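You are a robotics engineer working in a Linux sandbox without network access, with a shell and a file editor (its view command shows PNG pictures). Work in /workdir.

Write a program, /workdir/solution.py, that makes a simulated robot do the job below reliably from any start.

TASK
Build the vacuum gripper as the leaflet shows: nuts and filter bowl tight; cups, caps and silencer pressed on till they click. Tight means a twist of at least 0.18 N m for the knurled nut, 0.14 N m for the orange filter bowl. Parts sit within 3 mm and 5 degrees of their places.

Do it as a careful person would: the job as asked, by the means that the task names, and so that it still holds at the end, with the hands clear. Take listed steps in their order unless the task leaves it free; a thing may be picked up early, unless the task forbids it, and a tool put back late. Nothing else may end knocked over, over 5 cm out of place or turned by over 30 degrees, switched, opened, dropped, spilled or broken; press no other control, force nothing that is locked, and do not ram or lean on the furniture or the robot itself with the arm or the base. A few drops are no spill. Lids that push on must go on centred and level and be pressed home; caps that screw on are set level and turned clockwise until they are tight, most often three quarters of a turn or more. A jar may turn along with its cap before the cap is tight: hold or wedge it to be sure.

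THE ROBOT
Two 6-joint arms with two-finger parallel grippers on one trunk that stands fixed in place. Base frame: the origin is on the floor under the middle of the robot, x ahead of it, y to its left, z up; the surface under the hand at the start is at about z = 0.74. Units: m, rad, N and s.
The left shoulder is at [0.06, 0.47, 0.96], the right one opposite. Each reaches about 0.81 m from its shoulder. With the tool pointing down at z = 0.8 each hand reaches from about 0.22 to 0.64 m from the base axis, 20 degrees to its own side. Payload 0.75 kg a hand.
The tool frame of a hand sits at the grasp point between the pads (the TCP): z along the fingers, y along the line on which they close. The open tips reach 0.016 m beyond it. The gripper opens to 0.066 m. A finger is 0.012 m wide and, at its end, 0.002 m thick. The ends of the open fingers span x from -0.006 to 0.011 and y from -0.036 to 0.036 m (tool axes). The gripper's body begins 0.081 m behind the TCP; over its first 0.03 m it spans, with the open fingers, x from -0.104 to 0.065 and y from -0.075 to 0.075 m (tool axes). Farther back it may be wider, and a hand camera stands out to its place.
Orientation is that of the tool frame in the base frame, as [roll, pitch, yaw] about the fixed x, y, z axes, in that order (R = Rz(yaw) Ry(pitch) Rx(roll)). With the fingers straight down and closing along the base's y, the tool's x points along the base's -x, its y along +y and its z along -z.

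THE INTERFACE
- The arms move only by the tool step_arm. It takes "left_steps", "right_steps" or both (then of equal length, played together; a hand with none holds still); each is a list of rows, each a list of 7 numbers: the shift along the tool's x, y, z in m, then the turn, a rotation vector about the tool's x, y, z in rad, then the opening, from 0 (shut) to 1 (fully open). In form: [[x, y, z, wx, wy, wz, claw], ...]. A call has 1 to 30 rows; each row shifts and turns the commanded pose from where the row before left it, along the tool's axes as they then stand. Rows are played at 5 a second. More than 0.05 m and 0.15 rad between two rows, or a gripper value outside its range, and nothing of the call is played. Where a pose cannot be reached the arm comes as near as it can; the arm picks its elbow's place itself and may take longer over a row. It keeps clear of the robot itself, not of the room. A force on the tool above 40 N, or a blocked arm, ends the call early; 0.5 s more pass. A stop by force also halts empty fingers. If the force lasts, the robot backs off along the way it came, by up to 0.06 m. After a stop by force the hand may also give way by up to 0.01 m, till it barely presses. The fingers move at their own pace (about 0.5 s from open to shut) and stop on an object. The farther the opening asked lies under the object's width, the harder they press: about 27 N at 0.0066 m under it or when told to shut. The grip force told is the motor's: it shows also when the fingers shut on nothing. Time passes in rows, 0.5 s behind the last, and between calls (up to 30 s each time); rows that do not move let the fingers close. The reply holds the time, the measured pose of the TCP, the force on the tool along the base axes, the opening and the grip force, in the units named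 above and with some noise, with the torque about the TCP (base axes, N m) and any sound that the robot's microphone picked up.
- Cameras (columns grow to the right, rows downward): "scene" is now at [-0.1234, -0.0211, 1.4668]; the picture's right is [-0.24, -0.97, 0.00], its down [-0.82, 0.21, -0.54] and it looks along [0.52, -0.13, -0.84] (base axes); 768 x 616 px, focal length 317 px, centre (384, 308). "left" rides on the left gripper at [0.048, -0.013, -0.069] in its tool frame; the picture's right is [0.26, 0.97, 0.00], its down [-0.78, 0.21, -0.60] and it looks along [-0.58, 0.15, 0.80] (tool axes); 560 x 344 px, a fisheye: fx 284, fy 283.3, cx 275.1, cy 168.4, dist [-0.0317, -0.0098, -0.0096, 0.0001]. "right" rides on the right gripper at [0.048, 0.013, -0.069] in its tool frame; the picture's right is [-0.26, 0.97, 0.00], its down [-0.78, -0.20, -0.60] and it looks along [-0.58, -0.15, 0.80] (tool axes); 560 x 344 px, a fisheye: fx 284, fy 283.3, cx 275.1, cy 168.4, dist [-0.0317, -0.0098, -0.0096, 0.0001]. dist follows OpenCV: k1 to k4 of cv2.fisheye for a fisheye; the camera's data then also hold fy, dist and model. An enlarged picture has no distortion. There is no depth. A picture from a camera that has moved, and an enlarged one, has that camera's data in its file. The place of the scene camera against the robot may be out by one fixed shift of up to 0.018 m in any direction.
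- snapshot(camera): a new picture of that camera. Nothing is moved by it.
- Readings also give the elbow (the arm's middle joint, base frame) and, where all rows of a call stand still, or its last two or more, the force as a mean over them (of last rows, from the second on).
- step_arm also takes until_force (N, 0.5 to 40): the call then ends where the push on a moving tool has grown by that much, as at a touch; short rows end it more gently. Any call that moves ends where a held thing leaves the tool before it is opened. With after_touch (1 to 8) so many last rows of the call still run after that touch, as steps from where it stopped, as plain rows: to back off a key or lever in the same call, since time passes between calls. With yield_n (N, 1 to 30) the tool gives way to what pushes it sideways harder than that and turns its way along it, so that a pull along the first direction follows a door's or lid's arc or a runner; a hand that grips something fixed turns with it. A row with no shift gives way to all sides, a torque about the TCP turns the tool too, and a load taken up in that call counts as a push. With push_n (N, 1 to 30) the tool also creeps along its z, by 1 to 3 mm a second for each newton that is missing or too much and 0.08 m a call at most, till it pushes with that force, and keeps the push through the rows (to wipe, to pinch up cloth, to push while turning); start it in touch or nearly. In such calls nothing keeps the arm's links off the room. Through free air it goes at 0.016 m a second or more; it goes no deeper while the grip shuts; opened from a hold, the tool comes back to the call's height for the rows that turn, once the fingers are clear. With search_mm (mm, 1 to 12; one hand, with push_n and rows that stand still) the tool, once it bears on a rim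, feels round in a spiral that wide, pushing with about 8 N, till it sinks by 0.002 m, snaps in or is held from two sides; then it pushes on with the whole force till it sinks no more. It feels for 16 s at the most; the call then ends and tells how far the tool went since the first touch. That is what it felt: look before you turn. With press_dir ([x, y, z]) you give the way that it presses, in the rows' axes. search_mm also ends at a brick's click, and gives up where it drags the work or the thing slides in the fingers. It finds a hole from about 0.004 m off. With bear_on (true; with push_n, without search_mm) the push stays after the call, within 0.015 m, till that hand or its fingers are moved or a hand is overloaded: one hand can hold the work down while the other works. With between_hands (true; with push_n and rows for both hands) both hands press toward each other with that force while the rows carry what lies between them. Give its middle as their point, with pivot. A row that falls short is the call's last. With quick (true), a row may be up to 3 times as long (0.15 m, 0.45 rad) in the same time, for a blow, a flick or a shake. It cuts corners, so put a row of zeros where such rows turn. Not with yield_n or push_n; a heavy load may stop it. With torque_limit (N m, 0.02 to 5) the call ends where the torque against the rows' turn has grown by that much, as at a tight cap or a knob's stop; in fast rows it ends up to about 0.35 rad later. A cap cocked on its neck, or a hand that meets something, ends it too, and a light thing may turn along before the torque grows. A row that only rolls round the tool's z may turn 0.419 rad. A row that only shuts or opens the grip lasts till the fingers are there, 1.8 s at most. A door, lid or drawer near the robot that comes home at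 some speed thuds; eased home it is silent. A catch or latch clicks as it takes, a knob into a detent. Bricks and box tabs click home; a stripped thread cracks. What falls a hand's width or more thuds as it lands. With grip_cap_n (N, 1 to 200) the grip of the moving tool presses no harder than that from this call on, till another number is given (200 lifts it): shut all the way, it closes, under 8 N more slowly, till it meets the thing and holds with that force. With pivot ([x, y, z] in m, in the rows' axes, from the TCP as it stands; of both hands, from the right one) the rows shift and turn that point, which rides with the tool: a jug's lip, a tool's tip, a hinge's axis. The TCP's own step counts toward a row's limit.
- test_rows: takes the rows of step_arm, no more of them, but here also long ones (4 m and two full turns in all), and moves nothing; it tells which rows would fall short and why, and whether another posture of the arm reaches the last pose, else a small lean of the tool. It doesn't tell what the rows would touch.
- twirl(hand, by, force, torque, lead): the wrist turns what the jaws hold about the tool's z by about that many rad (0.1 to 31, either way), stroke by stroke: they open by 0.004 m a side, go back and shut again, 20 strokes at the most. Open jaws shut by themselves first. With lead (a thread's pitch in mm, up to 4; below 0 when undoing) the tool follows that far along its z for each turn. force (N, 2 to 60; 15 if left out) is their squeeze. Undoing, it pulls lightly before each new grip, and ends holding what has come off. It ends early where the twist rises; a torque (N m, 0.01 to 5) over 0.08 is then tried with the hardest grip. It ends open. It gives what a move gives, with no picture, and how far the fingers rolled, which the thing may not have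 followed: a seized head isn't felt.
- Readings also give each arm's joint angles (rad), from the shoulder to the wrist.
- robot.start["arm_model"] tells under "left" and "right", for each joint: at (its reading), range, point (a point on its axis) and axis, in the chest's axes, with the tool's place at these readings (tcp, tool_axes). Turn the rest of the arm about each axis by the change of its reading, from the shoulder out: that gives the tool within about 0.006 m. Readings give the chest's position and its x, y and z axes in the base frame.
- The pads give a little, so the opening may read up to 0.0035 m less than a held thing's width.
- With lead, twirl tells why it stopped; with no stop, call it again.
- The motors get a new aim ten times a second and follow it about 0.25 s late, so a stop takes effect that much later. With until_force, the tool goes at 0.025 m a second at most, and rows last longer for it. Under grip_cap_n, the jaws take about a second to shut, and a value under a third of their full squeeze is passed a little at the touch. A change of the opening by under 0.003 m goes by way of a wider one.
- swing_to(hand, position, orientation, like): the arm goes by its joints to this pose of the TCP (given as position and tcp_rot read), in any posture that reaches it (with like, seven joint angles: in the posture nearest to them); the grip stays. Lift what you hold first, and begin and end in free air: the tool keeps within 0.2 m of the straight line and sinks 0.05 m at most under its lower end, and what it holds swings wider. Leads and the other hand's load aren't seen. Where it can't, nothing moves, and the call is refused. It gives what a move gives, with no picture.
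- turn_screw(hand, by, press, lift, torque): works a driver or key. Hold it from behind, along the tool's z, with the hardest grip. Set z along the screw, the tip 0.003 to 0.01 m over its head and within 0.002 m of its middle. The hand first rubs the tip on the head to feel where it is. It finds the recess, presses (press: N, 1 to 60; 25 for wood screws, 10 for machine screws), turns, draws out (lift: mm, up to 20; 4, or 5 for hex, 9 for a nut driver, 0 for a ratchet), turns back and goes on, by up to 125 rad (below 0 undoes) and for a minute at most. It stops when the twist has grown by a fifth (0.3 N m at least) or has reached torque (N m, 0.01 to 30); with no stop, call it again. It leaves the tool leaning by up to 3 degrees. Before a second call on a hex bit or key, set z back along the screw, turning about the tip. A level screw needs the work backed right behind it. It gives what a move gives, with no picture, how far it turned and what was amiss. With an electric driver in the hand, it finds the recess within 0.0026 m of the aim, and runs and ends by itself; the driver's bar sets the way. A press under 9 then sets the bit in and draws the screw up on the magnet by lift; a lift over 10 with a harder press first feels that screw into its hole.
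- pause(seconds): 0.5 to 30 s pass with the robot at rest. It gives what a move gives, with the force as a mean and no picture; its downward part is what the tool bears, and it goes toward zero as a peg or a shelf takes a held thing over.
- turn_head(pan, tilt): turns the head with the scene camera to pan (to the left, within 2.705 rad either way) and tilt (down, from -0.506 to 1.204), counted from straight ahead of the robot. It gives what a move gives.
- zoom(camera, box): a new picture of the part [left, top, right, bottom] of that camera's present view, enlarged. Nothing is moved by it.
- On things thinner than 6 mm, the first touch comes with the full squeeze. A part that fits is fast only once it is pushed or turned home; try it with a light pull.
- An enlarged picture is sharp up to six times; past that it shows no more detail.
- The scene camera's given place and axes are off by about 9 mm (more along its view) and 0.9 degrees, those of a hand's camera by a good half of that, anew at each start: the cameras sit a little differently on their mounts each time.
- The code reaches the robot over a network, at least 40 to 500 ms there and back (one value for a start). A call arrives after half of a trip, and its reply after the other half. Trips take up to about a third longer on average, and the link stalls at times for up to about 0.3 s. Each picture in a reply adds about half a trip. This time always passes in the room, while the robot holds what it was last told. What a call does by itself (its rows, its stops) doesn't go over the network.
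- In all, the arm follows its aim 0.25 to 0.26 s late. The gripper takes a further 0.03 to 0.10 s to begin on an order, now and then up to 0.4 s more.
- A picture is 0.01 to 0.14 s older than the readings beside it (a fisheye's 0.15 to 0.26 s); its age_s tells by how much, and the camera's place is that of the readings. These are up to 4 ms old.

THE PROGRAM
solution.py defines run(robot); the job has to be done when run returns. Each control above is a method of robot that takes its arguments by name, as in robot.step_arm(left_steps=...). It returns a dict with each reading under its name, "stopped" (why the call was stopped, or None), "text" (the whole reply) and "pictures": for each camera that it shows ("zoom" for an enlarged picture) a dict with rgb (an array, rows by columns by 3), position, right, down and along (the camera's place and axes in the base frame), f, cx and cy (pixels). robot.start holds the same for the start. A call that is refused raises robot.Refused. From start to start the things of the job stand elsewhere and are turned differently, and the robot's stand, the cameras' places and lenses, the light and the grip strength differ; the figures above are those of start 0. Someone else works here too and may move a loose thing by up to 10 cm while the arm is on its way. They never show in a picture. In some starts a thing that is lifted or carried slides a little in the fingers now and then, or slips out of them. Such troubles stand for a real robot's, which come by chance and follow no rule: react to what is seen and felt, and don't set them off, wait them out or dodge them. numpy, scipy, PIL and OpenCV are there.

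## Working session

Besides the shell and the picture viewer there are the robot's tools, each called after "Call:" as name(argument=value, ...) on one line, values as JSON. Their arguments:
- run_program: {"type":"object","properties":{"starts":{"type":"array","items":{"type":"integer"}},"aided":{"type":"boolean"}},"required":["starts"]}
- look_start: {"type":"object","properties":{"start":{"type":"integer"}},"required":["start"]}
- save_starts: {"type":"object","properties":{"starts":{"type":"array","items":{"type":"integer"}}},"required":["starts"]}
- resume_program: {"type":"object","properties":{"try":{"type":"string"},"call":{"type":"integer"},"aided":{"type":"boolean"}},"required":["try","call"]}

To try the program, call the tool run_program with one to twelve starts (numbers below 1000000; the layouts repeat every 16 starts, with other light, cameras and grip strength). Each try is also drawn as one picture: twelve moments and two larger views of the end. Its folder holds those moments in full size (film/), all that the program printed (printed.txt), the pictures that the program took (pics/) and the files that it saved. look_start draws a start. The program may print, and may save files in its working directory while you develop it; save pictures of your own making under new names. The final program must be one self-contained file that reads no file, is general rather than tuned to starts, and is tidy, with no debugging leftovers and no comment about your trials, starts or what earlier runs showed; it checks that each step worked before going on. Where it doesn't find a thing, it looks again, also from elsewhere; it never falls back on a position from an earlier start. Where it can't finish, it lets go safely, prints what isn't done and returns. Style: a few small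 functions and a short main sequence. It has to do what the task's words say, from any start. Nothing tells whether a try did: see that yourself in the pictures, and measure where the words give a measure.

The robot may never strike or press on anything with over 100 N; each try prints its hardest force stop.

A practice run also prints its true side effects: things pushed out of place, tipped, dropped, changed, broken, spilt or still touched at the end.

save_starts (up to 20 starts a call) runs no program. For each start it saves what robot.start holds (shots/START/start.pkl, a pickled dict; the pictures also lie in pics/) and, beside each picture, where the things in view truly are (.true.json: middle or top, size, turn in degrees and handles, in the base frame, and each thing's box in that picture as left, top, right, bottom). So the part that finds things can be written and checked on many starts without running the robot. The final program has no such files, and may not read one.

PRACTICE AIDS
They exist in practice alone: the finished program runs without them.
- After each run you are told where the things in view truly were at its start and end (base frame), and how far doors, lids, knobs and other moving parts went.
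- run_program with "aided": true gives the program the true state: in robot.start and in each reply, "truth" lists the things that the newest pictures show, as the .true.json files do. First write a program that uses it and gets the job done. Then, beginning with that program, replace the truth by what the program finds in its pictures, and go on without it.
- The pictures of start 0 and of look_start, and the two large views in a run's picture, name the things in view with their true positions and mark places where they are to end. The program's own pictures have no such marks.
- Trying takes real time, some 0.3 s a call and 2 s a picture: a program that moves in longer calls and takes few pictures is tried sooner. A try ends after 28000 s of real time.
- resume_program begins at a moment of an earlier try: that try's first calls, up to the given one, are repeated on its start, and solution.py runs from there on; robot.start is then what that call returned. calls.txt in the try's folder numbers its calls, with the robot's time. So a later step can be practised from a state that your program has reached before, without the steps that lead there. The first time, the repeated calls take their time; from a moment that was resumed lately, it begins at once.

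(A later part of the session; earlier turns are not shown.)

View /tmp/a.png

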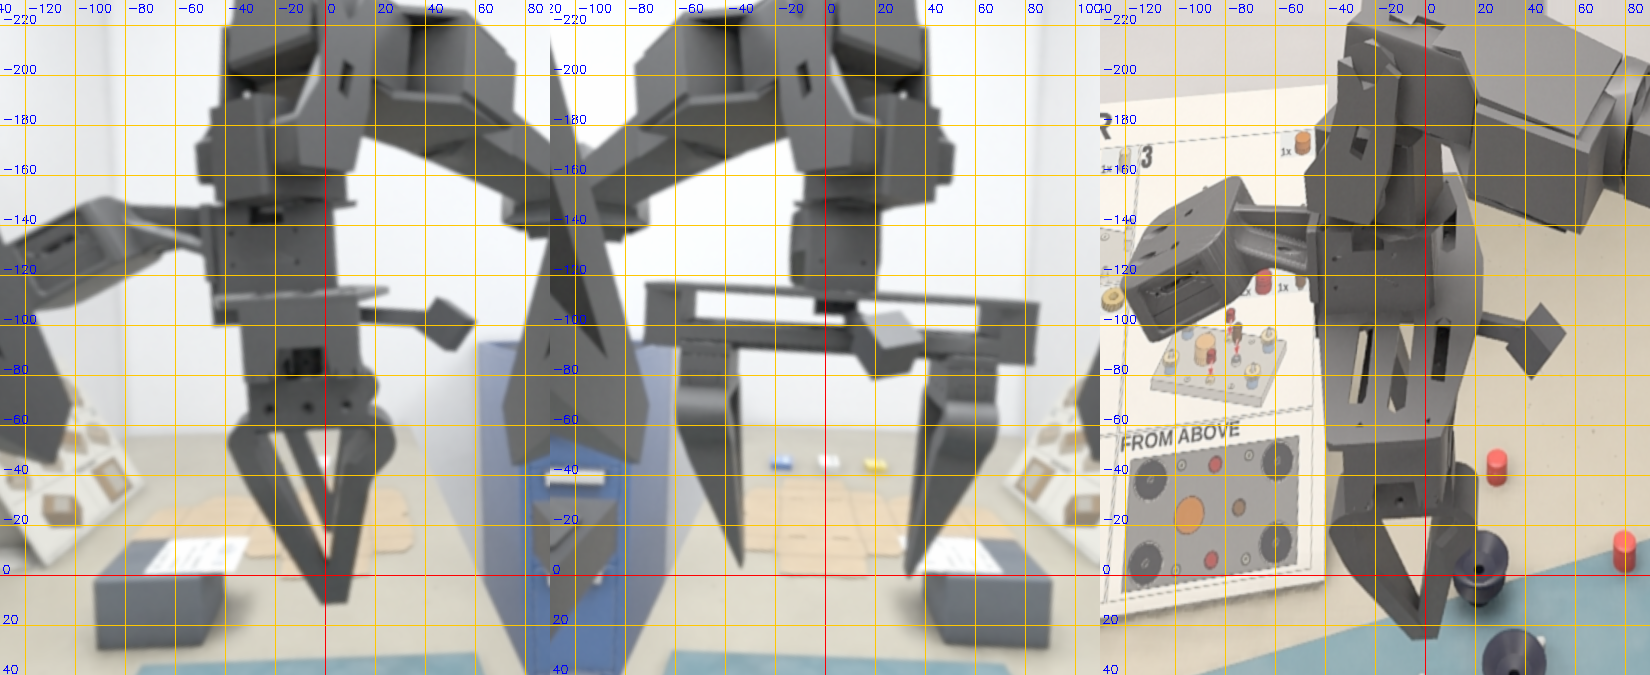

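View /tmp/b.png

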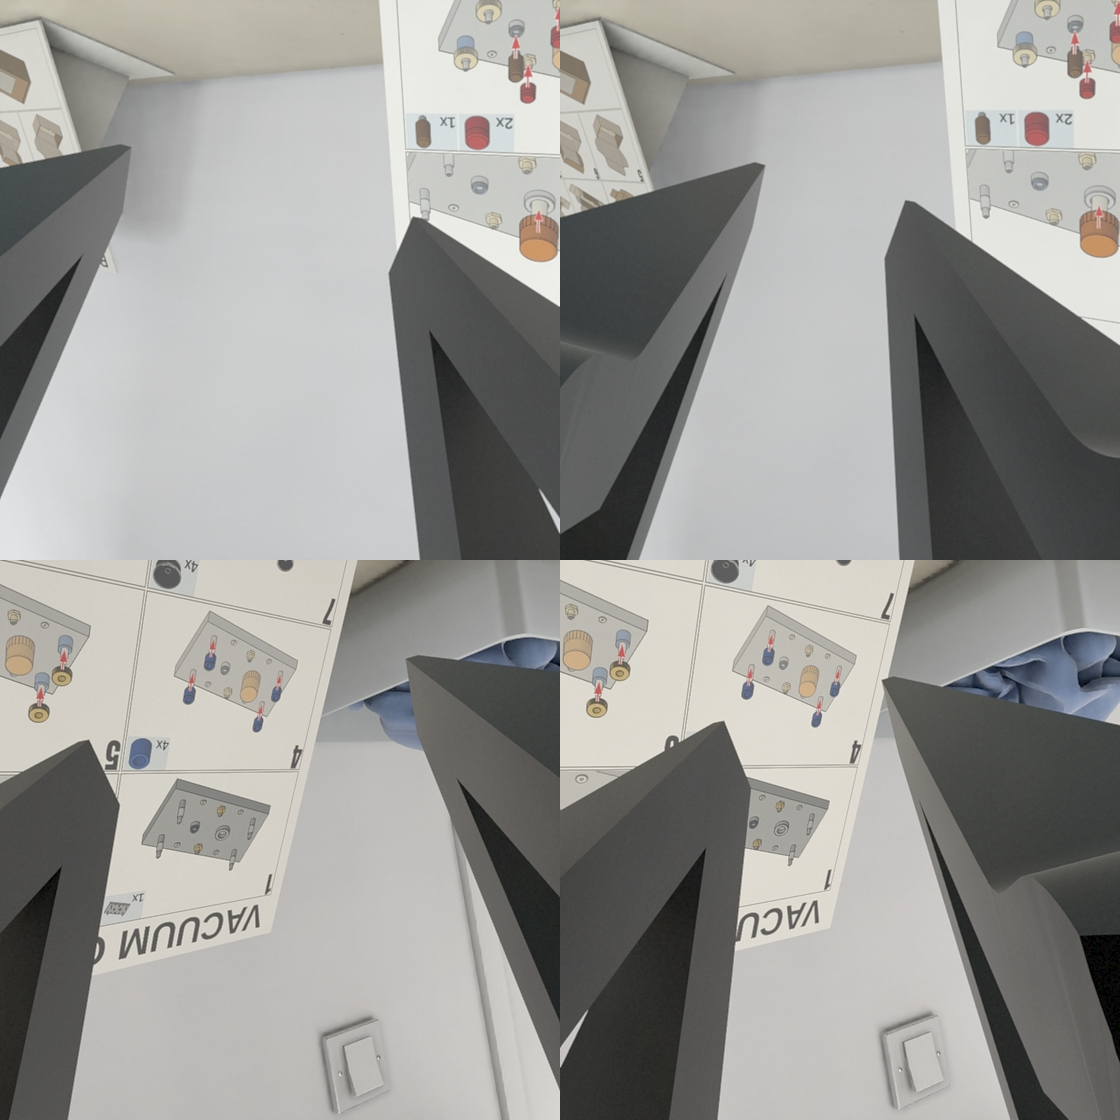

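```bash
cd /workdir; ls; ls dev runs; wc -l dev/*.py; cat dev/geo.py
```

```text
dev
pics
runs
shots
solution.py
start0
dev:
__pycache__
arm0.py
ba.py
ba_plate.py
du.py
fit.py
geo.py
kin.py

runs:
002_start0
003_start0
004_start0
005_start13
006_start13
007_start13
008_start13
   46 dev/arm0.py
   38 dev/ba.py
   63 dev/ba_plate.py
   18 dev/du.py
   73 dev/fit.py
  198 dev/geo.py
   19 dev/kin.py
  455 total
import cv2
import numpy as np
from scipy.spatial.transform import Rotation

MM = 0.001
UP = np.array([0.0, 0.0, 1.0])


# ---------------------------------------------------------------- geometry

def unit(v):
    v = np.asarray(v, float)
    return v / (np.linalg.norm(v, axis=-1, keepdims=True) + 1e-12)


def rot(v):
    return Rotation.from_rotvec(v).as_matrix()


def rotvec(R):
    return Rotation.from_matrix(R).as_rotvec()


def frame(R=None, p=(0, 0, 0)):
    T = np.eye(4)
    T[:3, :3] = np.eye(3) if R is None else R
    T[:3, 3] = p
    return T


def inv(T):
    return frame(T[:3, :3].T, -T[:3, :3].T @ T[:3, 3])


def apply(T, P):
    return np.asarray(P) @ T[:3, :3].T + T[:3, 3]


def nudge(T, x):
    """T shifted by x[:3] and turned about its own origin by x[3:], both in the outer axes."""
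    return frame(rot(x[3:]) @ T[:3, :3], T[:3, 3] + x[:3])


def gap(A, B):
    """The x for which nudge(A, x) is B."""
    return np.r_[B[:3, 3] - A[:3, 3], rotvec(B[:3, :3] @ A[:3, :3].T)]


def turn_between(a, b):
    """The rotation vector of the shortest turn from direction a to direction b."""
    c = np.cross(a, b)
    if np.linalg.norm(c) < 1e-9:
        return np.zeros(3) if np.dot(a, b) > 0 else np.pi * unit(np.cross(a, [0.6, 0.8, 0.01]))
    return unit(c) * np.arctan2(np.linalg.norm(c), np.dot(a, b))


def along(axis, p):
    """A frame at p whose z is the given axis."""
    return frame(rot(turn_between(UP, axis)), p)


class View:
    """One picture with its lens; T is the camera's pose as the robot reads it."""

    def __init__(self, pic):
        self.rgb = np.asarray(pic["rgb"], np.float32)
        axes = np.column_stack([pic["right"], pic["down"], pic["along"]])
        self.T = frame(Rotation.from_matrix(axes).as_matrix(), pic["position"])
        self.f = np.array([pic["f"], pic.get("fy", pic["f"])])
        self.c = np.array([pic["cx"], pic["cy"]]) - 0.5
        self.k = pic["dist"] if pic.get("model") == "fisheye" else None
        self.smooth = {}

    def bend(self, angle):
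        return angle * np.polyval([*self.k[::-1], 1.0], angle ** 2)

    def project(self, P):
        P = np.asarray(P, float)
        if self.k is None:
            return P[..., :2] / np.maximum(P[..., 2:], 1e-4) * self.f + self.c
        r = np.linalg.norm(P[..., :2], axis=-1, keepdims=True) + 1e-12
        return P[..., :2] / r * self.bend(np.minimum(np.arctan2(r, P[..., 2:]), 1.2)) * self.f + self.c

    def rays(self, uv):
        m = (np.asarray(uv, float) - self.c) / self.f
        r = np.linalg.norm(m, axis=-1, keepdims=True) + 1e-12
        if self.k is None:
            angle = np.arctan(r)
        else:
            table = np.linspace(0, 1.25, 400)
            angle = np.interp(r, self.bend(table), table)
        return np.concatenate([m / r * np.sin(angle), np.cos(angle)], axis=-1)

    def holds(self, uv, margin=3):
        h, w = self.rgb.shape[:2]
        ok = (uv[..., 0] > margin) & (uv[..., 0] < w - 1 - margin) & (uv[..., 1] > margin) & (uv[..., 1] < h - 1 - margin)
        return ok if self.k is None else ok & (np.linalg.norm((uv - self.c) / self.f, axis=-1) < 0.95)

    def colours(self, uv, blur=0.7):
        if blur not in self.smooth:
            self.smooth[blur] = cv2.GaussianBlur(self.rgb, (0, 0), blur)
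        flat = np.asarray(uv, np.float32).reshape(-1, 2)
        grid = np.resize(flat, (len(flat) // 1000 + 1, 1000, 2))
        out = cv2.remap(self.smooth[blur], grid, None, cv2.INTER_LINEAR, borderMode=cv2.BORDER_REPLICATE)
        return out.reshape(-1, 3)[:len(flat)].reshape(*np.shape(uv)[:-1], 3)


class Solid:
    """A turned shape about z. Its profile (radius, height in mm) runs from the foot round the outside to the top and
    down any bore; corners listed in `faint` make no edge worth following."""

    CELL = 0.1 * MM

    def __init__(self, profile, faint=()):
        self.profile = np.array(profile, float) * MM
        self.faint = faint
        self.radius = self.profile[:, 0].max()
        self.low, self.high = self.profile[:, 1].min(), self.profile[:, 1].max()
        self.middle = np.array([0, 0, (self.low + self.high) / 2])
        self.reach = np.hypot(self.radius, (self.high - self.low) / 2)
        cells = np.round((self.profile - [0, self.low]) / self.CELL).astype(np.int32) + [0, 4]
        filled = cv2.fillPoly(np.zeros(cells.max(0)[::-1] + 5, np.uint8), [cells], 1)
        self.filled = cv2.erode(filled, np.ones((3, 3), np.uint8)) > 0

    def contains(self, P):
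        r = np.round(np.hypot(P[..., 0], P[..., 1]) / self.CELL).astype(int)
        z = np.round((P[..., 2] - self.low) / self.CELL).astype(int) + 4
        return self.filled[np.clip(z, 0, self.filled.shape[0] - 1), np.minimum(r, self.filled.shape[1] - 1)]

    def hides(self, P, eye):
        """Which of the points P this shape hides from the eye."""
        d = unit(eye - P)
        nearest = ((self.middle - P) * d).sum(1)
        miss = np.linalg.norm(P + nearest[:, None] * d - self.middle, axis=1)
        near = (miss < self.reach) & (nearest > -self.reach)
        start = np.maximum(nearest[near] - self.reach, 0.3 * MM)
        s = np.linspace(start, nearest[near] + self.reach, 60).T
        hidden = np.zeros(len(P), bool)
        hidden[near] = self.contains(P[near, None] + s[..., None] * d[near, None]).any(1)
        return hidden

    def edges(self, eye, step):
        """Points on the rims and outlines that the eye sees, and the direction of the edge at each."""
        points, tangents = [], []
        for i, (r, z) in enumerate(self.profile):
            if r > 0 and i not in self.faint:
                t = np.linspace(0, 2 * np.pi, max(12, int(2 * np.pi * r / step)), endpoint=False)
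                points.append(np.column_stack([r * np.cos(t), r * np.sin(t), z + 0 * t]))
                tangents.append(np.column_stack([-np.sin(t), np.cos(t), 0 * t]))
        rho, phi = np.hypot(eye[0], eye[1]) + 1e-9, np.arctan2(eye[1], eye[0])
        for (r0, z0), (r1, z1) in zip(self.profile, self.profile[1:]):
            if z1 - z0 < 1.5 * MM:
                continue
            cos = (r0 + (r1 - r0) * (eye[2] - z0) / (z1 - z0)) / rho
            if abs(cos) < 1:
                n = max(2, int(np.hypot(r1 - r0, z1 - z0) / step))
                s = (np.arange(n)[:, None] + 0.5) / n
                for t in phi + np.arccos(cos) * np.array([-1, 1]):
                    a, b = (np.array([r * np.cos(t), r * np.sin(t), z]) for r, z in ((r0, z0), (r1, z1)))
                    points.append(a + s * (b - a))
                    tangents.append(np.tile(unit(b - a), (n, 1)))
        P, D = np.vstack(points), np.vstack(tangents)
        seen = ~self.hides(P, eye)
        return P[seen], D[seen]


def line_edges(corners, step):
    points, tangents = [], []
    for a, b in zip(corners, corners[1:]):
        n = max(2, int(np.linalg.norm(b - a) / step))
        points.append(a + (np.arange(n)[:, None] + 0.5) / n * (b - a))
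        tangents.append(np.tile(unit(b - a), (n, 1)))
    return np.vstack(points), np.vstack(tangents)


def edge_normals(view, P, D):
    uv = view.project(P)
    t = unit(view.project(P + 1e-4 * D) - uv)
    return uv, np.column_stack([-t[:, 1], t[:, 0]])


def edge_strength(view, uv, normals, reach, blur=0.7):
    """How sharply the colour changes across each edge point, at half-pixel steps up to `reach` either side."""
    offsets = np.arange(-reach, reach + 0.01, 0.5)
    wide = np.r_[offsets[0] - 0.5, offsets, offsets[-1] + 0.5]
    c = view.colours(uv[:, None] + wide[None, :, None] * normals[:, None], blur)
    return offsets, np.linalg.norm(c[:, 2:] - c[:, :-2], axis=2)


def nearest_edges(view, uv, normals, spread):
    """For each point: the offset in pixels of the likeliest edge along its normal, and a weight from 0 to 1."""
    offsets, g = edge_strength(view, uv, normals, np.ceil(2.5 * spread) + 1, 0.7 if spread < 3 else 1.2)
    peak = (g[:, 1:-1] >= g[:, :-2]) & (g[:, 1:-1] > g[:, 2:])
    merit = np.tanh(g[:, 1:-1] / 25) * peak * np.exp(-0.5 * (offsets[1:-1] / (1.5 * spread)) ** 2)
    k = merit.argmax(1) + 1
    a, b, c = (g[np.arange(len(g)), k + i] for i in (-1, 0, 1))
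    fine = np.clip(0.25 * (a - c) / np.minimum(a - 2 * b + c, -1e-6), -0.3, 0.3)
    return offsets[k] + fine, np.clip((b - 4) / 12, 0, 1) * (merit.max(1) > 0)
```

```bash
cd /workdir; cat dev/fit.py dev/kin.py dev/arm0.py dev/du.py; cat solution.py
```

```text
from geo import *

STUD = Solid([(0, 0.2), (4.83, 0.2), (4.83, 14.57), (4.95, 14.57), (4.95, 28.07), (3.5, 29.85), (3.5, 38.36), (2.4, 40),
              (1.6, 40), (0, 40)], faint=(2,))
SCREW = Solid([(0, 0), (5.35, 0), (4.3, 0.55), (0, 0.55)])
NIPPLE = Solid([(0, 0), (6.5, 0), (6.5, 1.4), (6.5, 2.8), (6.5, 4.2), (4.2, 4.2), (4.2, 11.37), (3, 12.92), (1.86, 12.92),
                (0, 12.92)], faint=(1, 2, 3, 4, 5))
BOSS = Solid([(0, 0.2), (13.5, 0.2), (13.5, 7.1), (12.7, 7.92), (8.26, 7.92), (7.45, 7.1), (7.45, 0.3), (0, 0.3)])
EXHAUST = Solid([(0, 0.2), (8, 0.2), (8, 7.27), (7, 7.75), (7, 10.4), (4.26, 10.5), (3.7, 9.5), (3.7, 3), (0, 3)], faint=(6, 7))
FITTINGS = ([(STUD, (x, y, 0)) for x in (-75, 75) for y in (-38, 38)] + [(SCREW, (x, y, 0)) for x in (-40, 40) for y in (-48, 48)]
            + [(NIPPLE, (0, y, 0)) for y in (-44, 44)] + [(BOSS, (-28, 0, 0)), (EXHAUST, (30, 0, 0))])


def plate_edges(eye, step, solids=None):
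    solids = solids or [(s, np.array(p) * MM) for s, p in FITTINGS]
    corners = np.array([(-1, -1), (1, -1), (1, 1), (-1, 1), (-1, -1)]) * [99.28, 59.08]
    found = [line_edges(np.column_stack([corners, np.full(5, -0.9)]) * MM, 3 * step)]
    for solid, p in solids:
        P, D = solid.edges(eye - p, step)
        found.append((P + p, D))
    P, D = (np.vstack(x) for x in zip(*found))
    seen = np.ones(len(P), bool)
    for solid, p in solids:
        if solid.high > 3 * MM:
            seen &= ~solid.hides(P - p, eye - p)
    return P[seen], D[seen]


def fit_edges(views, edges, T, spreads, sigma, free=None):
    """Move the pose T (thing in the camera's axes) till the thing's edges lie on those of the pictures."""
    prior, weight = T, np.diag(1 / np.asarray(sigma, float) ** 2)
    for spread in spreads:
        P0, D0 = edges(inv(T)[:3, 3])
        P, D = apply(T, P0), D0 @ T[:3, :3].T
        J, r, w, total = [], [], [], 0
        for view in views:
            uv, n = edge_normals(view, P, D)
            use = view.holds(uv) & (P[:, 2] > 0.01)
            if free is not None:
                use &= free(view, P, uv)
            if not use.any():
                continue
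            off, sure = nearest_edges(view, uv[use], n[use], spread)
            slope = np.column_stack([((view.project(P[use] + e) - uv[use]) * n[use]).sum(1) for e in 1e-5 * np.eye(3)]) / 1e-5
            J.append(np.hstack([slope, np.cross(P[use] - T[:3, 3], slope)]))
            r.append(off)
            w.append(sure)
        J, r, sure = np.vstack(J), np.concatenate(r), np.concatenate(w)
        x, x0 = np.zeros(6), gap(T, prior)
        for _ in range(5):
            w = sure / (1 + ((r - J @ x) / (0.7 * spread)) ** 2) ** 2 / spread ** 2 / 4
            H = J.T @ (J * w[:, None]) + weight
            x = np.linalg.solve(H, J.T @ (w * r) + weight @ x0)
        T = nudge(T, x)
    share = np.mean((np.abs(r - J @ x) < 1.0) * sure)
    return T, share, np.linalg.inv(H)


def best_turn(view, P, D, span, step, blur=1.5):
    """The small turn of the camera's view that best lays the edge points P on the picture's edges."""
    k = np.arange(-span, span + step / 2, step)
    best = (-1, None)
    uv, n = edge_normals(view, P, D)
    use = view.holds(uv, -30)
    P, n = P[use], n[use]
    for roll in np.arange(-span, span + 1e-6, span / 3):
        turns = np.array([(a, b, roll) for a in k for b in k])
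        uv = view.project(np.einsum("tij,pj->tpi", rot(turns), P))
        g = np.linalg.norm(view.colours(uv + n, blur) - view.colours(uv - n, blur), axis=2)
        score = (np.tanh(g / 25) * view.holds(uv)).mean(1)
        if score.max() > best[0]:
            best = (score.max(), turns[score.argmax()])
    return rot(best[1])
from geo import *
JOINTS=[0,1,3,4,5,6]
class Kin:
    def __init__(s,m,chest=(0,0,0.9601)):
        s.q0=np.array(m['at'])[JOINTS]; s.pt=np.array(m['point'])[JOINTS]+chest; s.ax=unit(np.array(m['axis'])[JOINTS])
        s.T0=frame(Rotation.from_matrix(np.array(m['tool_axes']).T).as_matrix(),np.array(m['tcp'])+chest); s.range=np.array(m['range'])[JOINTS]
    def fk(s,q):
        A=np.eye(4); pts=[];axs=[]
        for R,p,a in zip(rot(s.ax*(q-s.q0)[:,None]),s.pt,s.ax):
            pts.append(apply(A,p)); axs.append(A[:3,:3]@a); A=A@frame(R,p-R@p)
        T=A@s.T0; axs=np.array(axs); pts=np.array(pts)
        return T,np.vstack([np.cross(axs,T[:3,3]-pts).T,axs.T]),pts
    def ik(s,T,q):
        q=np.array(q,float)
        for _ in range(30):
            A,J,_p=s.fk(q); e=gap(A,T)
            if np.abs(e).max()<1e-6: break
            q+=np.clip(np.linalg.solve(J.T@J+1e-6*np.eye(6),J.T@e),-.3,.3)
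        return q
from fit import *
import pickle,time
def tool_axes(heading,tilt,roll=0.0):
    return rot([0,0,heading])@rot([0,-tilt,0])@np.diag([-1.0,1.0,-1.0])@rot([0,0,roll])
LOG=open('log.txt','w')
def log(*a): print(*a,file=LOG,flush=True)
np.set_printoptions(precision=2,suppress=True,linewidth=170)
class Arm:
    def __init__(s,robot,h):
        s.robot,s.h=robot,h; s.read(robot.start); s.cmd=s.T.copy(); s.claw=1.0; s.trace=[]
        s.shoulder=np.array([0.06,0.47 if h=='left' else -0.47,0.96])
    def read(s,r):
        h=s.h; s.r=r
        s.T=frame(Rotation.from_euler('xyz',r[h+'_tcp_rot']).as_matrix(),r[h+'_position']); s.q=np.array(r[h+'_joint angles']); s.F=np.array(r[h+'_contact_force']); s.width=r[h+'_gripper_width']
        if hasattr(s,'trace'): s.trace.append((s.cmd.copy(),s.T.copy(),s.q.copy(),s.F.copy()))
        return r
    def heading(s,p): return np.arctan2(p[1]-s.shoulder[1],p[0]-s.shoulder[0])
    def swing(s,T):
        r=s.robot.swing_to(hand=s.h,position=list(T[:3,3]),orientation=list(Rotation.from_matrix(T[:3,:3]).as_euler('xyz'))); s.cmd=T.copy(); return s.read(r)
    def play(s,poses,claw=None,**kw):
        if claw is not None: s.claw=claw
        rows=[]; A=s.cmd
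        for C in poses:
          for B in s.line(A,C,0.048,0.145):
            d=inv(A)@B; rows.append([*map(float,d[:3,3]),*map(float,rotvec(d[:3,:3])),float(s.claw)]); A=B
        for i in range(0,len(rows),30):
            r=s.robot.step_arm(**{s.h+'_steps':rows[i:i+30]},**kw)
        s.cmd=A; return s.read(r)
    def line(s,A,B,step=0.04,turn=0.14):
        x=gap(A,B); n=int(max(np.linalg.norm(x[:3])/step,np.linalg.norm(x[3:])/turn))+1
        return [nudge(A,x*(i+1)/n) for i in range(n)]
    def go(s,T,step=0.04,hold=0,**kw): return s.play(s.line(s.cmd,T,step)+[T]*hold,**kw)
    def snap(s): return s.robot.snapshot(camera=s.h)['pictures'][s.h]
    def zoom(s,uv,size):
        u=float(np.clip(uv[0],size/2,560-size/2)); v=float(np.clip(uv[1],size/2,344-size/2))
        return s.robot.zoom(camera=s.h,box=[u-size/2,v-size/2,u+size/2,v+size/2])['pictures']['zoom']
def locate(v,T,span=0.15):
    best=None
    for ds in (0,0.015,-0.015):
        T1=nudge(T,np.r_[unit(T[:3,3])*ds,0,0,0])
        P,Dd=plate_edges(inv(T1)[:3,3],0.003)
        T1=frame(best_turn(v,apply(T1,P),Dd@T1[:3,:3].T,span,0.01))@T1
        out=fit_edges([v],lambda e:plate_edges(e,0.0015),T1,[8,8,6,6,4,4,3,2,1.5,1,1],[.02]*3+[.1]*3)
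        if best is None or out[1]>best[1]: best=out
        if best[1]>0.58: break
    return best
import sys,json,glob,pickle,cv2,numpy as np
sys.path.insert(0,'/workdir/dev')
np.set_printoptions(precision=2,suppress=True,linewidth=170)
def loadpic(base):
    d=json.load(open(base+'.json')); d['rgb']=cv2.imread(base+'.png')[...,::-1].copy(); return d
def save(name,rgb): cv2.imwrite(name,np.clip(rgb,0,255).astype(np.uint8)[...,::-1])
def montage(ims,cols,h=None):
    h=h or max(i.shape[0] for i in ims)
    ims=[cv2.resize(np.clip(i,0,255).astype(np.uint8),(int(i.shape[1]*h/i.shape[0]),h),interpolation=cv2.INTER_AREA if h<i.shape[0] else cv2.INTER_CUBIC) for i in ims]
    rows=[np.hstack(ims[i:i+cols]) for i in range(0,len(ims),cols)]
    w=max(r.shape[1] for r in rows)
    return np.vstack([np.pad(r,((0,0),(0,w-r.shape[1]),(0,0))) for r in rows])
def dots(rgb,uv,col=(255,0,255),s=1,r=0):
    im=cv2.resize(np.clip(rgb,0,255).astype(np.uint8),None,fx=s,fy=s,interpolation=cv2.INTER_CUBIC) if s!=1 else np.clip(rgb,0,255).astype(np.uint8).copy()
    for p in np.asarray(uv).reshape(-1,2):
        if np.all(np.abs(p)<5000): cv2.circle(im,tuple(int(round(x)) for x in ((p+0.5)*s-0.5)),r,col,-1)
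    return im
def lastrun(k=1): return sorted(glob.glob('/workdir/runs/*'))[-k]
import sys; sys.path.insert(0,'/workdir/dev')
from arm0 import *
from kin import *
def run(robot):
    a=Arm(robot,'right'); K=Kin(robot.start['arm_model']['right']); l=Arm(robot,'left'); l.swing(frame(tool_axes(0,0),[0.33,0.47,1.0]))
    p=np.array([0.52,-0.05,0.87]); T0=frame(tool_axes(a.heading(p),0.45),p); a.go(T0,hold=2)
    q0=K.ik(T0,a.q[JOINTS]); out=[]; qc=q0.copy()
    for j,step,n in ((0,0.002,8),(1,0.006,8),(2,0.005,8),(3,0.003,6),(4,0.003,6)):
        for sg in (1,-1):
            for i in range(n):
                qc[j]+=sg*step; a.play([K.fk(qc)[0]]); q=K.ik(a.T,a.q[JOINTS]); J=K.fk(q)[1]
                tau=J.T@np.r_[a.F,a.r['right_ft_torque']]
                log(j,np.round((qc[j]-q0[j])*1000),'read',np.round((a.q[JOINTS]-q0)*1000),'pos',(a.T[:3,3]-p)*1000,'tau',tau[j].round(2))
    robot.turn_head(pan=-0.3,tilt=0.6)
    for roll,tilt in ((0,0),(np.pi/2,0),(-np.pi/2,0),(0,-0.9)):
        T=frame(tool_axes(-0.3,tilt,roll),[0.33,-0.14,1.08] if tilt==0 else [0.25,-0.12,1.05]); a.swing(T); a.read(robot.pause(seconds=0.6))
        v=View(robot.snapshot(camera='scene')['pictures']['scene']) if not out else v
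        u=v.project(apply(inv(v.T),apply(a.T,[0,0,-0.07]))); s=90
        out.append((a.T,robot.zoom(camera='scene',box=[u[0]-s,u[1]-s*.8,u[0]+s,u[1]+s*.8])['pictures']['zoom']))
    a.swing(frame(tool_axes(0,0),[0.40,-0.06,1.0])); a.read(robot.pause(seconds=0.6))
    for T in (frame(tool_axes(-np.pi/2,0.95),[0.40,0.12,1.09]),):
        l.swing(T); l.read(robot.pause(seconds=0.6))
        for roll in (0,np.pi/2):
            a.go(frame(tool_axes(0,0,roll),[0.40,-0.06,1.0]),hold=3); out.append((a.T,l.zoom((275,172),340)))
    pickle.dump(out,open('D.pkl','wb'))
```

```bash
cd /workdir; cat dev/ba.py dev/ba_plate.py; ls start0/pics pics runs/005_start13 runs/008_start13 runs/008_start13/pics; cat shots/0/pics/000_scene.true.json | head -80
```

```text
# bundle adjustment of turned shapes: tagged edge points so that profiles can be varied
from du import *
from fit import *
from scipy.optimize import least_squares
def tagged(solid,eye,step):
    tags=[]
    for i,(r,z) in enumerate(solid.profile):
        if r>0 and i not in solid.faint:
            for t in np.linspace(0,2*np.pi,max(12,int(2*np.pi*r/step)),endpoint=False): tags.append((i,i,0,t,0))
    for i,((r0,z0),(r1,z1)) in enumerate(zip(solid.profile,solid.profile[1:])):
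        if z1-z0>=1.5*MM:
            n=max(2,int(np.hypot(r1-r0,z1-z0)/step))
            for sg in (-1,1):
                for k in range(n): tags.append((i,i+1,(k+.5)/n,0,sg))
    tags=np.array(tags); P,D,ok=tagpts(solid.profile,tags,eye)
    return tags[ok&~solid.hides(P,eye)]
def tagpts(prof,tags,eye):
    a=prof[tags[:,0].astype(int)]; b=prof[tags[:,1].astype(int)]; s=tags[:,2:3]; rz=a+s*(b-a); sil=tags[:,4]!=0
    rho,phi=np.hypot(eye[0],eye[1]),np.arctan2(eye[1],eye[0])
    cos=(a[:,0]+(b[:,0]-a[:,0])*(eye[2]-a[:,1])/np.where(sil,b[:,1]-a[:,1],1))/rho
    t=np.where(sil,phi+tags[:,4]*np.arccos(np.clip(cos,-1,1)),tags[:,3])
    P=np.column_stack([rz[:,0]*np.cos(t),rz[:,0]*np.sin(t),rz[:,1]])
    d=b-a
    D=np.where(sil[:,None],unit(np.column_stack([d[:,0]*np.cos(t),d[:,0]*np.sin(t),d[:,1]])),np.column_stack([-np.sin(t),np.cos(t),0*t]))
    return P,D,~sil|(np.abs(cos)<1)
def rzmap(items,rmax,z0,z1,res=0.1):
    R,Z=np.meshgrid(np.arange(0.5,rmax,res),np.arange(z1,z0,-res)); acc=np.zeros(R.shape); cnt=np.zeros(R.shape)
    t=np.linspace(0,2*np.pi,48,endpoint=False)
    P=np.stack([R[...,None]*np.cos(t),R[...,None]*np.sin(t),Z[...,None]+0*t],-1).reshape(-1,3)*MM
    D=np.tile(np.column_stack([-np.sin(t),np.cos(t),0*t]),(R.size,1))
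    for v,T in items:
        uv,n=edge_normals(v,apply(T,P),D@T[:3,:3].T); tg=np.column_stack([n[:,1],-n[:,0]])
        g=np.linalg.norm(v.colours(uv+.5*n)-v.colours(uv-.5*n),axis=1)-np.linalg.norm(v.colours(uv+.5*tg)-v.colours(uv-.5*tg),axis=1)*2
        h=v.holds(uv); acc+=(np.tanh(np.maximum(g,0)/12)*h).reshape(*R.shape,-1).sum(2); cnt+=h.reshape(*R.shape,-1).sum(2)
    m=acc/np.maximum(cnt,1); im=cv2.resize(np.clip(m/m.max(),0,1)*255,None,fx=200*res/10*1,fy=200*res/10*1,interpolation=cv2.INTER_LINEAR).astype(np.uint8); im=cv2.applyColorMap(im,cv2.COLORMAP_INFERNO)[...,::-1].copy()
    from scipy.ndimage import maximum_filter
    pk=np.argwhere((m==maximum_filter(m,7))&(m>0.25*m.max()))
    return im,sorted([(round(float(R[i,j]),1),round(float(Z[i,j]),1),round(float(m[i,j]),2)) for i,j in pk],key=lambda t:-t[2])[:14]
import sys,time; sys.path.insert(0,'/workdir/dev')
from ba import *
import scipy.sparse as sp
D=pickle.load(open('/workdir/runs/005_start13/D.pkl','rb'))
g=dict(sx=75,sy=38,cx=40,cy=48,ny=44,bx=-28,ex=30,px=99.3,py=59.2,pz=-0.8,z0=0,
 s_r=4.85,s_z1=14.6,s_rt=4.95,s_z2=28.1,s_z3=29.9,s_r2=3.5,s_z4=38.4,s_r3=2.4,s_h=40,s_r4=1.6,
 c_r0=5.1,c_r=4.5,c_z=0.7,n_r=4.2,n_z=11.4,n_r2=3,n_h=13,n_r3=1.88,
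 b_r=13.5,b_z=7.1,b_r2=12.7,b_h=8,b_r3=8.26,b_r4=7.45,b_z2=7.1,
 e_r=8,e_z=7.4,e_r1=7.0,e_z1=8,e_z2=10.4,e_r2=6.4,e_h=11,e_r3=4.3)
keys=list(g); g0=np.array([g[k] for k in keys],float)
def profs(x):
    G=type('G',(),dict(zip(keys,x)))
    stud=([(0,0),(G.s_r,G.z0),(G.s_r,G.s_z1),(G.s_rt,G.s_z1),(G.s_rt,G.s_z2),(G.s_r2,G.s_z3),(G.s_r2,G.s_z4),(G.s_r3,G.s_h),(G.s_r4,G.s_h),(0,G.s_h)],(2,))
    screw=([(0,0),(G.c_r0,0),(G.c_r,G.c_z),(0,G.c_z)],())
    nip=([(0,0),(6.5,0),(6.5,1),(6.5,2),(6.5,3),(6.5,4),(G.n_r,4),(G.n_r,G.n_z),(G.n_r2,G.n_h),(G.n_r3,G.n_h),(0,G.n_h)],(1,2,3,4,5,6))
    boss=([(0,0),(G.b_r,G.z0),(G.b_r,G.b_z),(G.b_r2,G.b_h),(G.b_r3,G.b_h),(G.b_r4,G.b_z2),(G.b_r4,G.z0+0.1),(0,0.1)],())
    exh=([(0,0),(G.e_r,G.z0),(G.e_r,G.e_z),(G.e_r1,G.e_z1),(G.e_r1,G.e_z2),(G.e_r2,G.e_h),(G.e_r3,G.e_h),(3.7,9.5),(3.7,3),(0,3)],(7,8))
    F=[(0,(a*G.sx,b*G.sy,0)) for a in (-1,1) for b in (-1,1)]+[(1,(a*G.cx,b*G.cy,0)) for a in (-1,1) for b in (-1,1)]+[(2,(0,b*G.ny,0)) for b in (-1,1)]+[(3,(G.bx,0,0)),(4,(G.ex,0,0))]
    return [stud,screw,nip,boss,exh],F,G
S=np.linspace(0.03,0.97,30)[:,None]
def outline(G):
    c=np.array([(-1,-1,1),(1,-1,1),(1,1,1),(-1,1,1),(-1,-1,1)])*[G.px,G.py,G.pz]*MM
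    return np.vstack([a+S*(b-a) for a,b in zip(c,c[1:])]),np.vstack([np.tile(unit(b-a),(30,1)) for a,b in zip(c,c[1:])])
recs=[r for r in D['views'] if r['zooms'] and r['share']>0.45]
V=[[View(r['pic'])]+[View(z) for z in r['zooms']] for r in recs]; Ts=[T@frame(None,[0,0,-0.0006]) for T in pickle.load(open('/tmp/Ts.pkl','rb'))]
x=g0.copy(); fixed=[keys.index('sx'),keys.index('s_h')]
shift=np.zeros(2)
for it,spread in enumerate([2,2,1.5,1.5,1.5,1,1,1,1,1]):
    pr,F,G=profs(x); sol=[Solid(*p) for p in pr]
    H=np.zeros((len(x)+2+6*len(V),)*2); b=np.zeros(len(H)); res=[]
    for k,(views,T) in enumerate(zip(V,Ts)):
        eye=inv(T)[:3,3]
        tags=[tagged(sol[s],eye-np.array(p)*MM,0.0007) for s,p in F]
        def pts(x):
            pr,F,G=profs(x); o=[tagpts(np.array(pr[s][0])*MM,t,eye-np.array(p)*MM) for (s,p),t in zip(F,tags)]
            a,d=outline(G)
            return apply(T,np.vstack([q[0]+np.array(p)*MM for q,(s,p) in zip(o,F)]+[a])),np.vstack([q[1] for q in o]+[d])@T[:3,:3].T
        P,Dd=pts(x); dP=np.stack([(pts(x+0.01*e)[0]-P)/0.01 for e in np.eye(len(x))],-1)
        for j,v in enumerate(views):
            uv,n=edge_normals(v,P,Dd); use=v.holds(uv,8)
            use&=np.minimum(v.colours(uv+3*n).max(1),v.colours(uv-3*n).max(1))>48
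            sp_=spread if j else max(1,spread/3)
            off,sure=nearest_edges(v,uv[use],n[use],sp_)
            sl=np.column_stack([((v.project(P[use]+e)-uv[use])*n[use]).sum(1) for e in 1e-5*np.eye(3)])/1e-5
            J=np.hstack([np.einsum('pi,pij->pj',sl,dP[use]),n[use]*(j==0),sl,np.cross(P[use]-T[:3,3],sl)])
            w=sure/(1+(off/sp_)**2)**2*(1 if j==0 else 0.3)
            idx=np.r_[np.arange(len(x)+2),len(x)+2+6*k+np.arange(6)]
            H[np.ix_(idx,idx)]+=J.T@(J*w[:,None]); b[idx]+=J.T@(w*off); res.append((j>0,np.median(np.abs(off[sure>.5])) if (sure>.5).any() else 0))
    H[np.arange(len(x)+2),np.arange(len(x)+2)]+=3; H[fixed,fixed]+=1e9
    H[np.arange(len(x)),np.arange(len(x))]+=1e4*(it<3); d=np.linalg.solve(H,b)*1.3; x+=d[:len(x)]; shift+=d[len(x):len(x)+2]
    for views in V: views[0].c=views[0].c+d[len(x):len(x)+2]
    Ts=[nudge(T,d[len(x)+2+6*k:][:6]) for k,T in enumerate(Ts)]
    print(it,np.mean([r for z,r in res if z]),np.mean([r for z,r in res if not z]),shift)
print({k:round(float(v),2) for k,v in zip(keys,x)})
pr,F,G=profs(x); sol=[Solid(*p) for p in pr]; ims={}
for views,T in zip(V,Ts):
    eye=inv(T)[:3,3]
    for z in views[1:]:
        s,p=min(F,key=lambda f:np.linalg.norm(z.project(apply(T,np.array(f[1])*MM+sol[f[0]].middle))-280))
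        P,_=sol[s].edges(eye-np.array(p)*MM,0.0006); ims.setdefault(s,[]).append(dots(z.rgb,z.project(apply(T,P+np.array(p)*MM)),(255,0,0)))
save('/tmp/a.png',montage([ims[0][7],ims[0][10],ims[2][1],ims[3][1],ims[4][2],ims[0][12]],3))

pickle.dump(Ts,open('/tmp/Ts2.pkl','wb'))
pics:

runs/005_start13:
D.pkl
calls.txt
film
film.png
log.txt
pics
printed.txt
solution.py

runs/008_start13:
D.pkl
calls.txt
film
film.png
log.txt
pics
printed.txt
solution.py

runs/008_start13/pics:
000_left.json
000_left.png
000_right.json
000_right.png
000_scene.json
000_scene.png
091_scene.json
091_scene.png
092_zoom.json
092_zoom.png
095_zoom.json
095_zoom.png
099_zoom.json
099_zoom.png
103_zoom.json
103_zoom.png
110_zoom.json
110_zoom.png
113_zoom.json
113_zoom.png

start0/pics:
000_left.json
000_left.png
000_right.json
000_right.png
000_scene.json
000_scene.png
{"time_s": 0.0, "things": [{"name": "blue spacer", "centre": [0.397, -0.184, 0.756], "size": [0.019, 0.019, 0.016], "yaw": -95.0, "tilt": 0, "foot_top_z": [0.748, 0.764], "box": [386, 272, 393, 280]}, {"name": "blue spacer", "centre": [0.534, 0.103, 0.756], "size": [0.019, 0.019, 0.016], "yaw": 100.0, "tilt": 0, "foot_top_z": [0.748, 0.764], "box": [275, 254, 284, 263]}, {"name": "blue spacer", "centre": [0.348, -0.136, 0.756], "size": [0.019, 0.019, 0.016], "yaw": -96.0, "tilt": 0, "foot_top_z": [0.748, 0.764], "box": [373, 289, 380, 298]}, {"name": "blue spacer", "centre": [0.462, 0.113, 0.756], "size": [0.019, 0.019, 0.016], "yaw": 91.0, "tilt": 0, "foot_top_z": [0.748, 0.764], "box": [274, 274, 282, 283]}, {"name": "filter cartridge", "centre": [0.435, 0.196, 0.761], "size": [0.014, 0.014, 0.026], "yaw": 49.0, "tilt": 0, "foot_top_z": [0.748, 0.774], "box": [242, 286, 251, 296]}, {"name": "knurled nut", "centre": [0.644, -0.121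, 0.754], "size": [0.027, 0.027, 0.012], "yaw": 6.0, "tilt": 0, "foot_top_z": [0.748, 0.76], "box": [345, 215, 354, 223]}, {"name": "suction cup", "centre": [0.518, -0.355, 0.761], "size": [0.04, 0.04, 0.026], "yaw": -37.0, "tilt": 0, "foot_top_z": [0.748, 0.774], "box": [427, 225, 441, 238]}, {"name": "knurled nut", "centre": [0.635, -0.171, 0.754], "size": [0.027, 0.027, 0.012], "yaw": -111.0, "tilt": 0, "foot_top_z": [0.748, 0.76], "box": [361, 215, 370, 223]}, {"name": "suction cup", "centre": [0.387, -0.438, 0.761], "size": [0.04, 0.04, 0.026], "yaw": 79.0, "tilt": 0, "foot_top_z": [0.748, 0.774], "box": [470, 252, 484, 266]}, {"name": "knurled nut", "centre": [0.493, 0.214, 0.754], "size": [0.027, 0.027, 0.012], "yaw": -129.0, "tilt": 0, "foot_top_z": [0.748, 0.76], "box": [234, 272, 245, 282]}, {"name": "suction cup", "centre": [0.426, -0.091, 0.761], "size": [0.04, 0.04, 0.026], "yaw": 129.0, "tilt": 0, "foot_top_z": [0.748, 0.774], "box": [346, 265, 361, 278]}, {"name": "knurled nut", "centre": [0.371, -0.002, 0.754], "size": [0.027, 0.027, 0.012], "yaw": -64.0, "tilt": 0, "foot_top_z": [0.748, 0.76], "box": [320, 292, 330, 302]}, {"name": "suction cup", "centre": [0.674, -0.411, 0.753], "size": [0.04, 0.04, 0.026], "yaw": 8.0, "tilt": 0, "foot_top_z": [0.74, 0.766], "box": [428, 192, 440, 204]}, {"name": "red blanking cap", "centre": [0.448, -0.3, 0.756], "size": [0.016, 0.016, 0.016], "yaw": 100.0, "tilt": 0, "foot_top_z": [0.748, 0.764], "box": [420, 251, 426, 259]}, {"name": "red blanking cap", "centre": [0.399, -0.243, 0.756], "size": [0.016, 0.016, 0.016], "yaw": 146.0, "tilt": 0, "foot_top_z": [0.748, 0.764], "box": [406, 268, 412, 275]}, {"name": "orange filter bowl", "centre": [0.574, 0.178, 0.764], "size": [0.035, 0.035, 0.033], "yaw": -97.0, "tilt": 0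, "foot_top_z": [0.748, 0.781], "box": [243, 243, 259, 259]}]}
```

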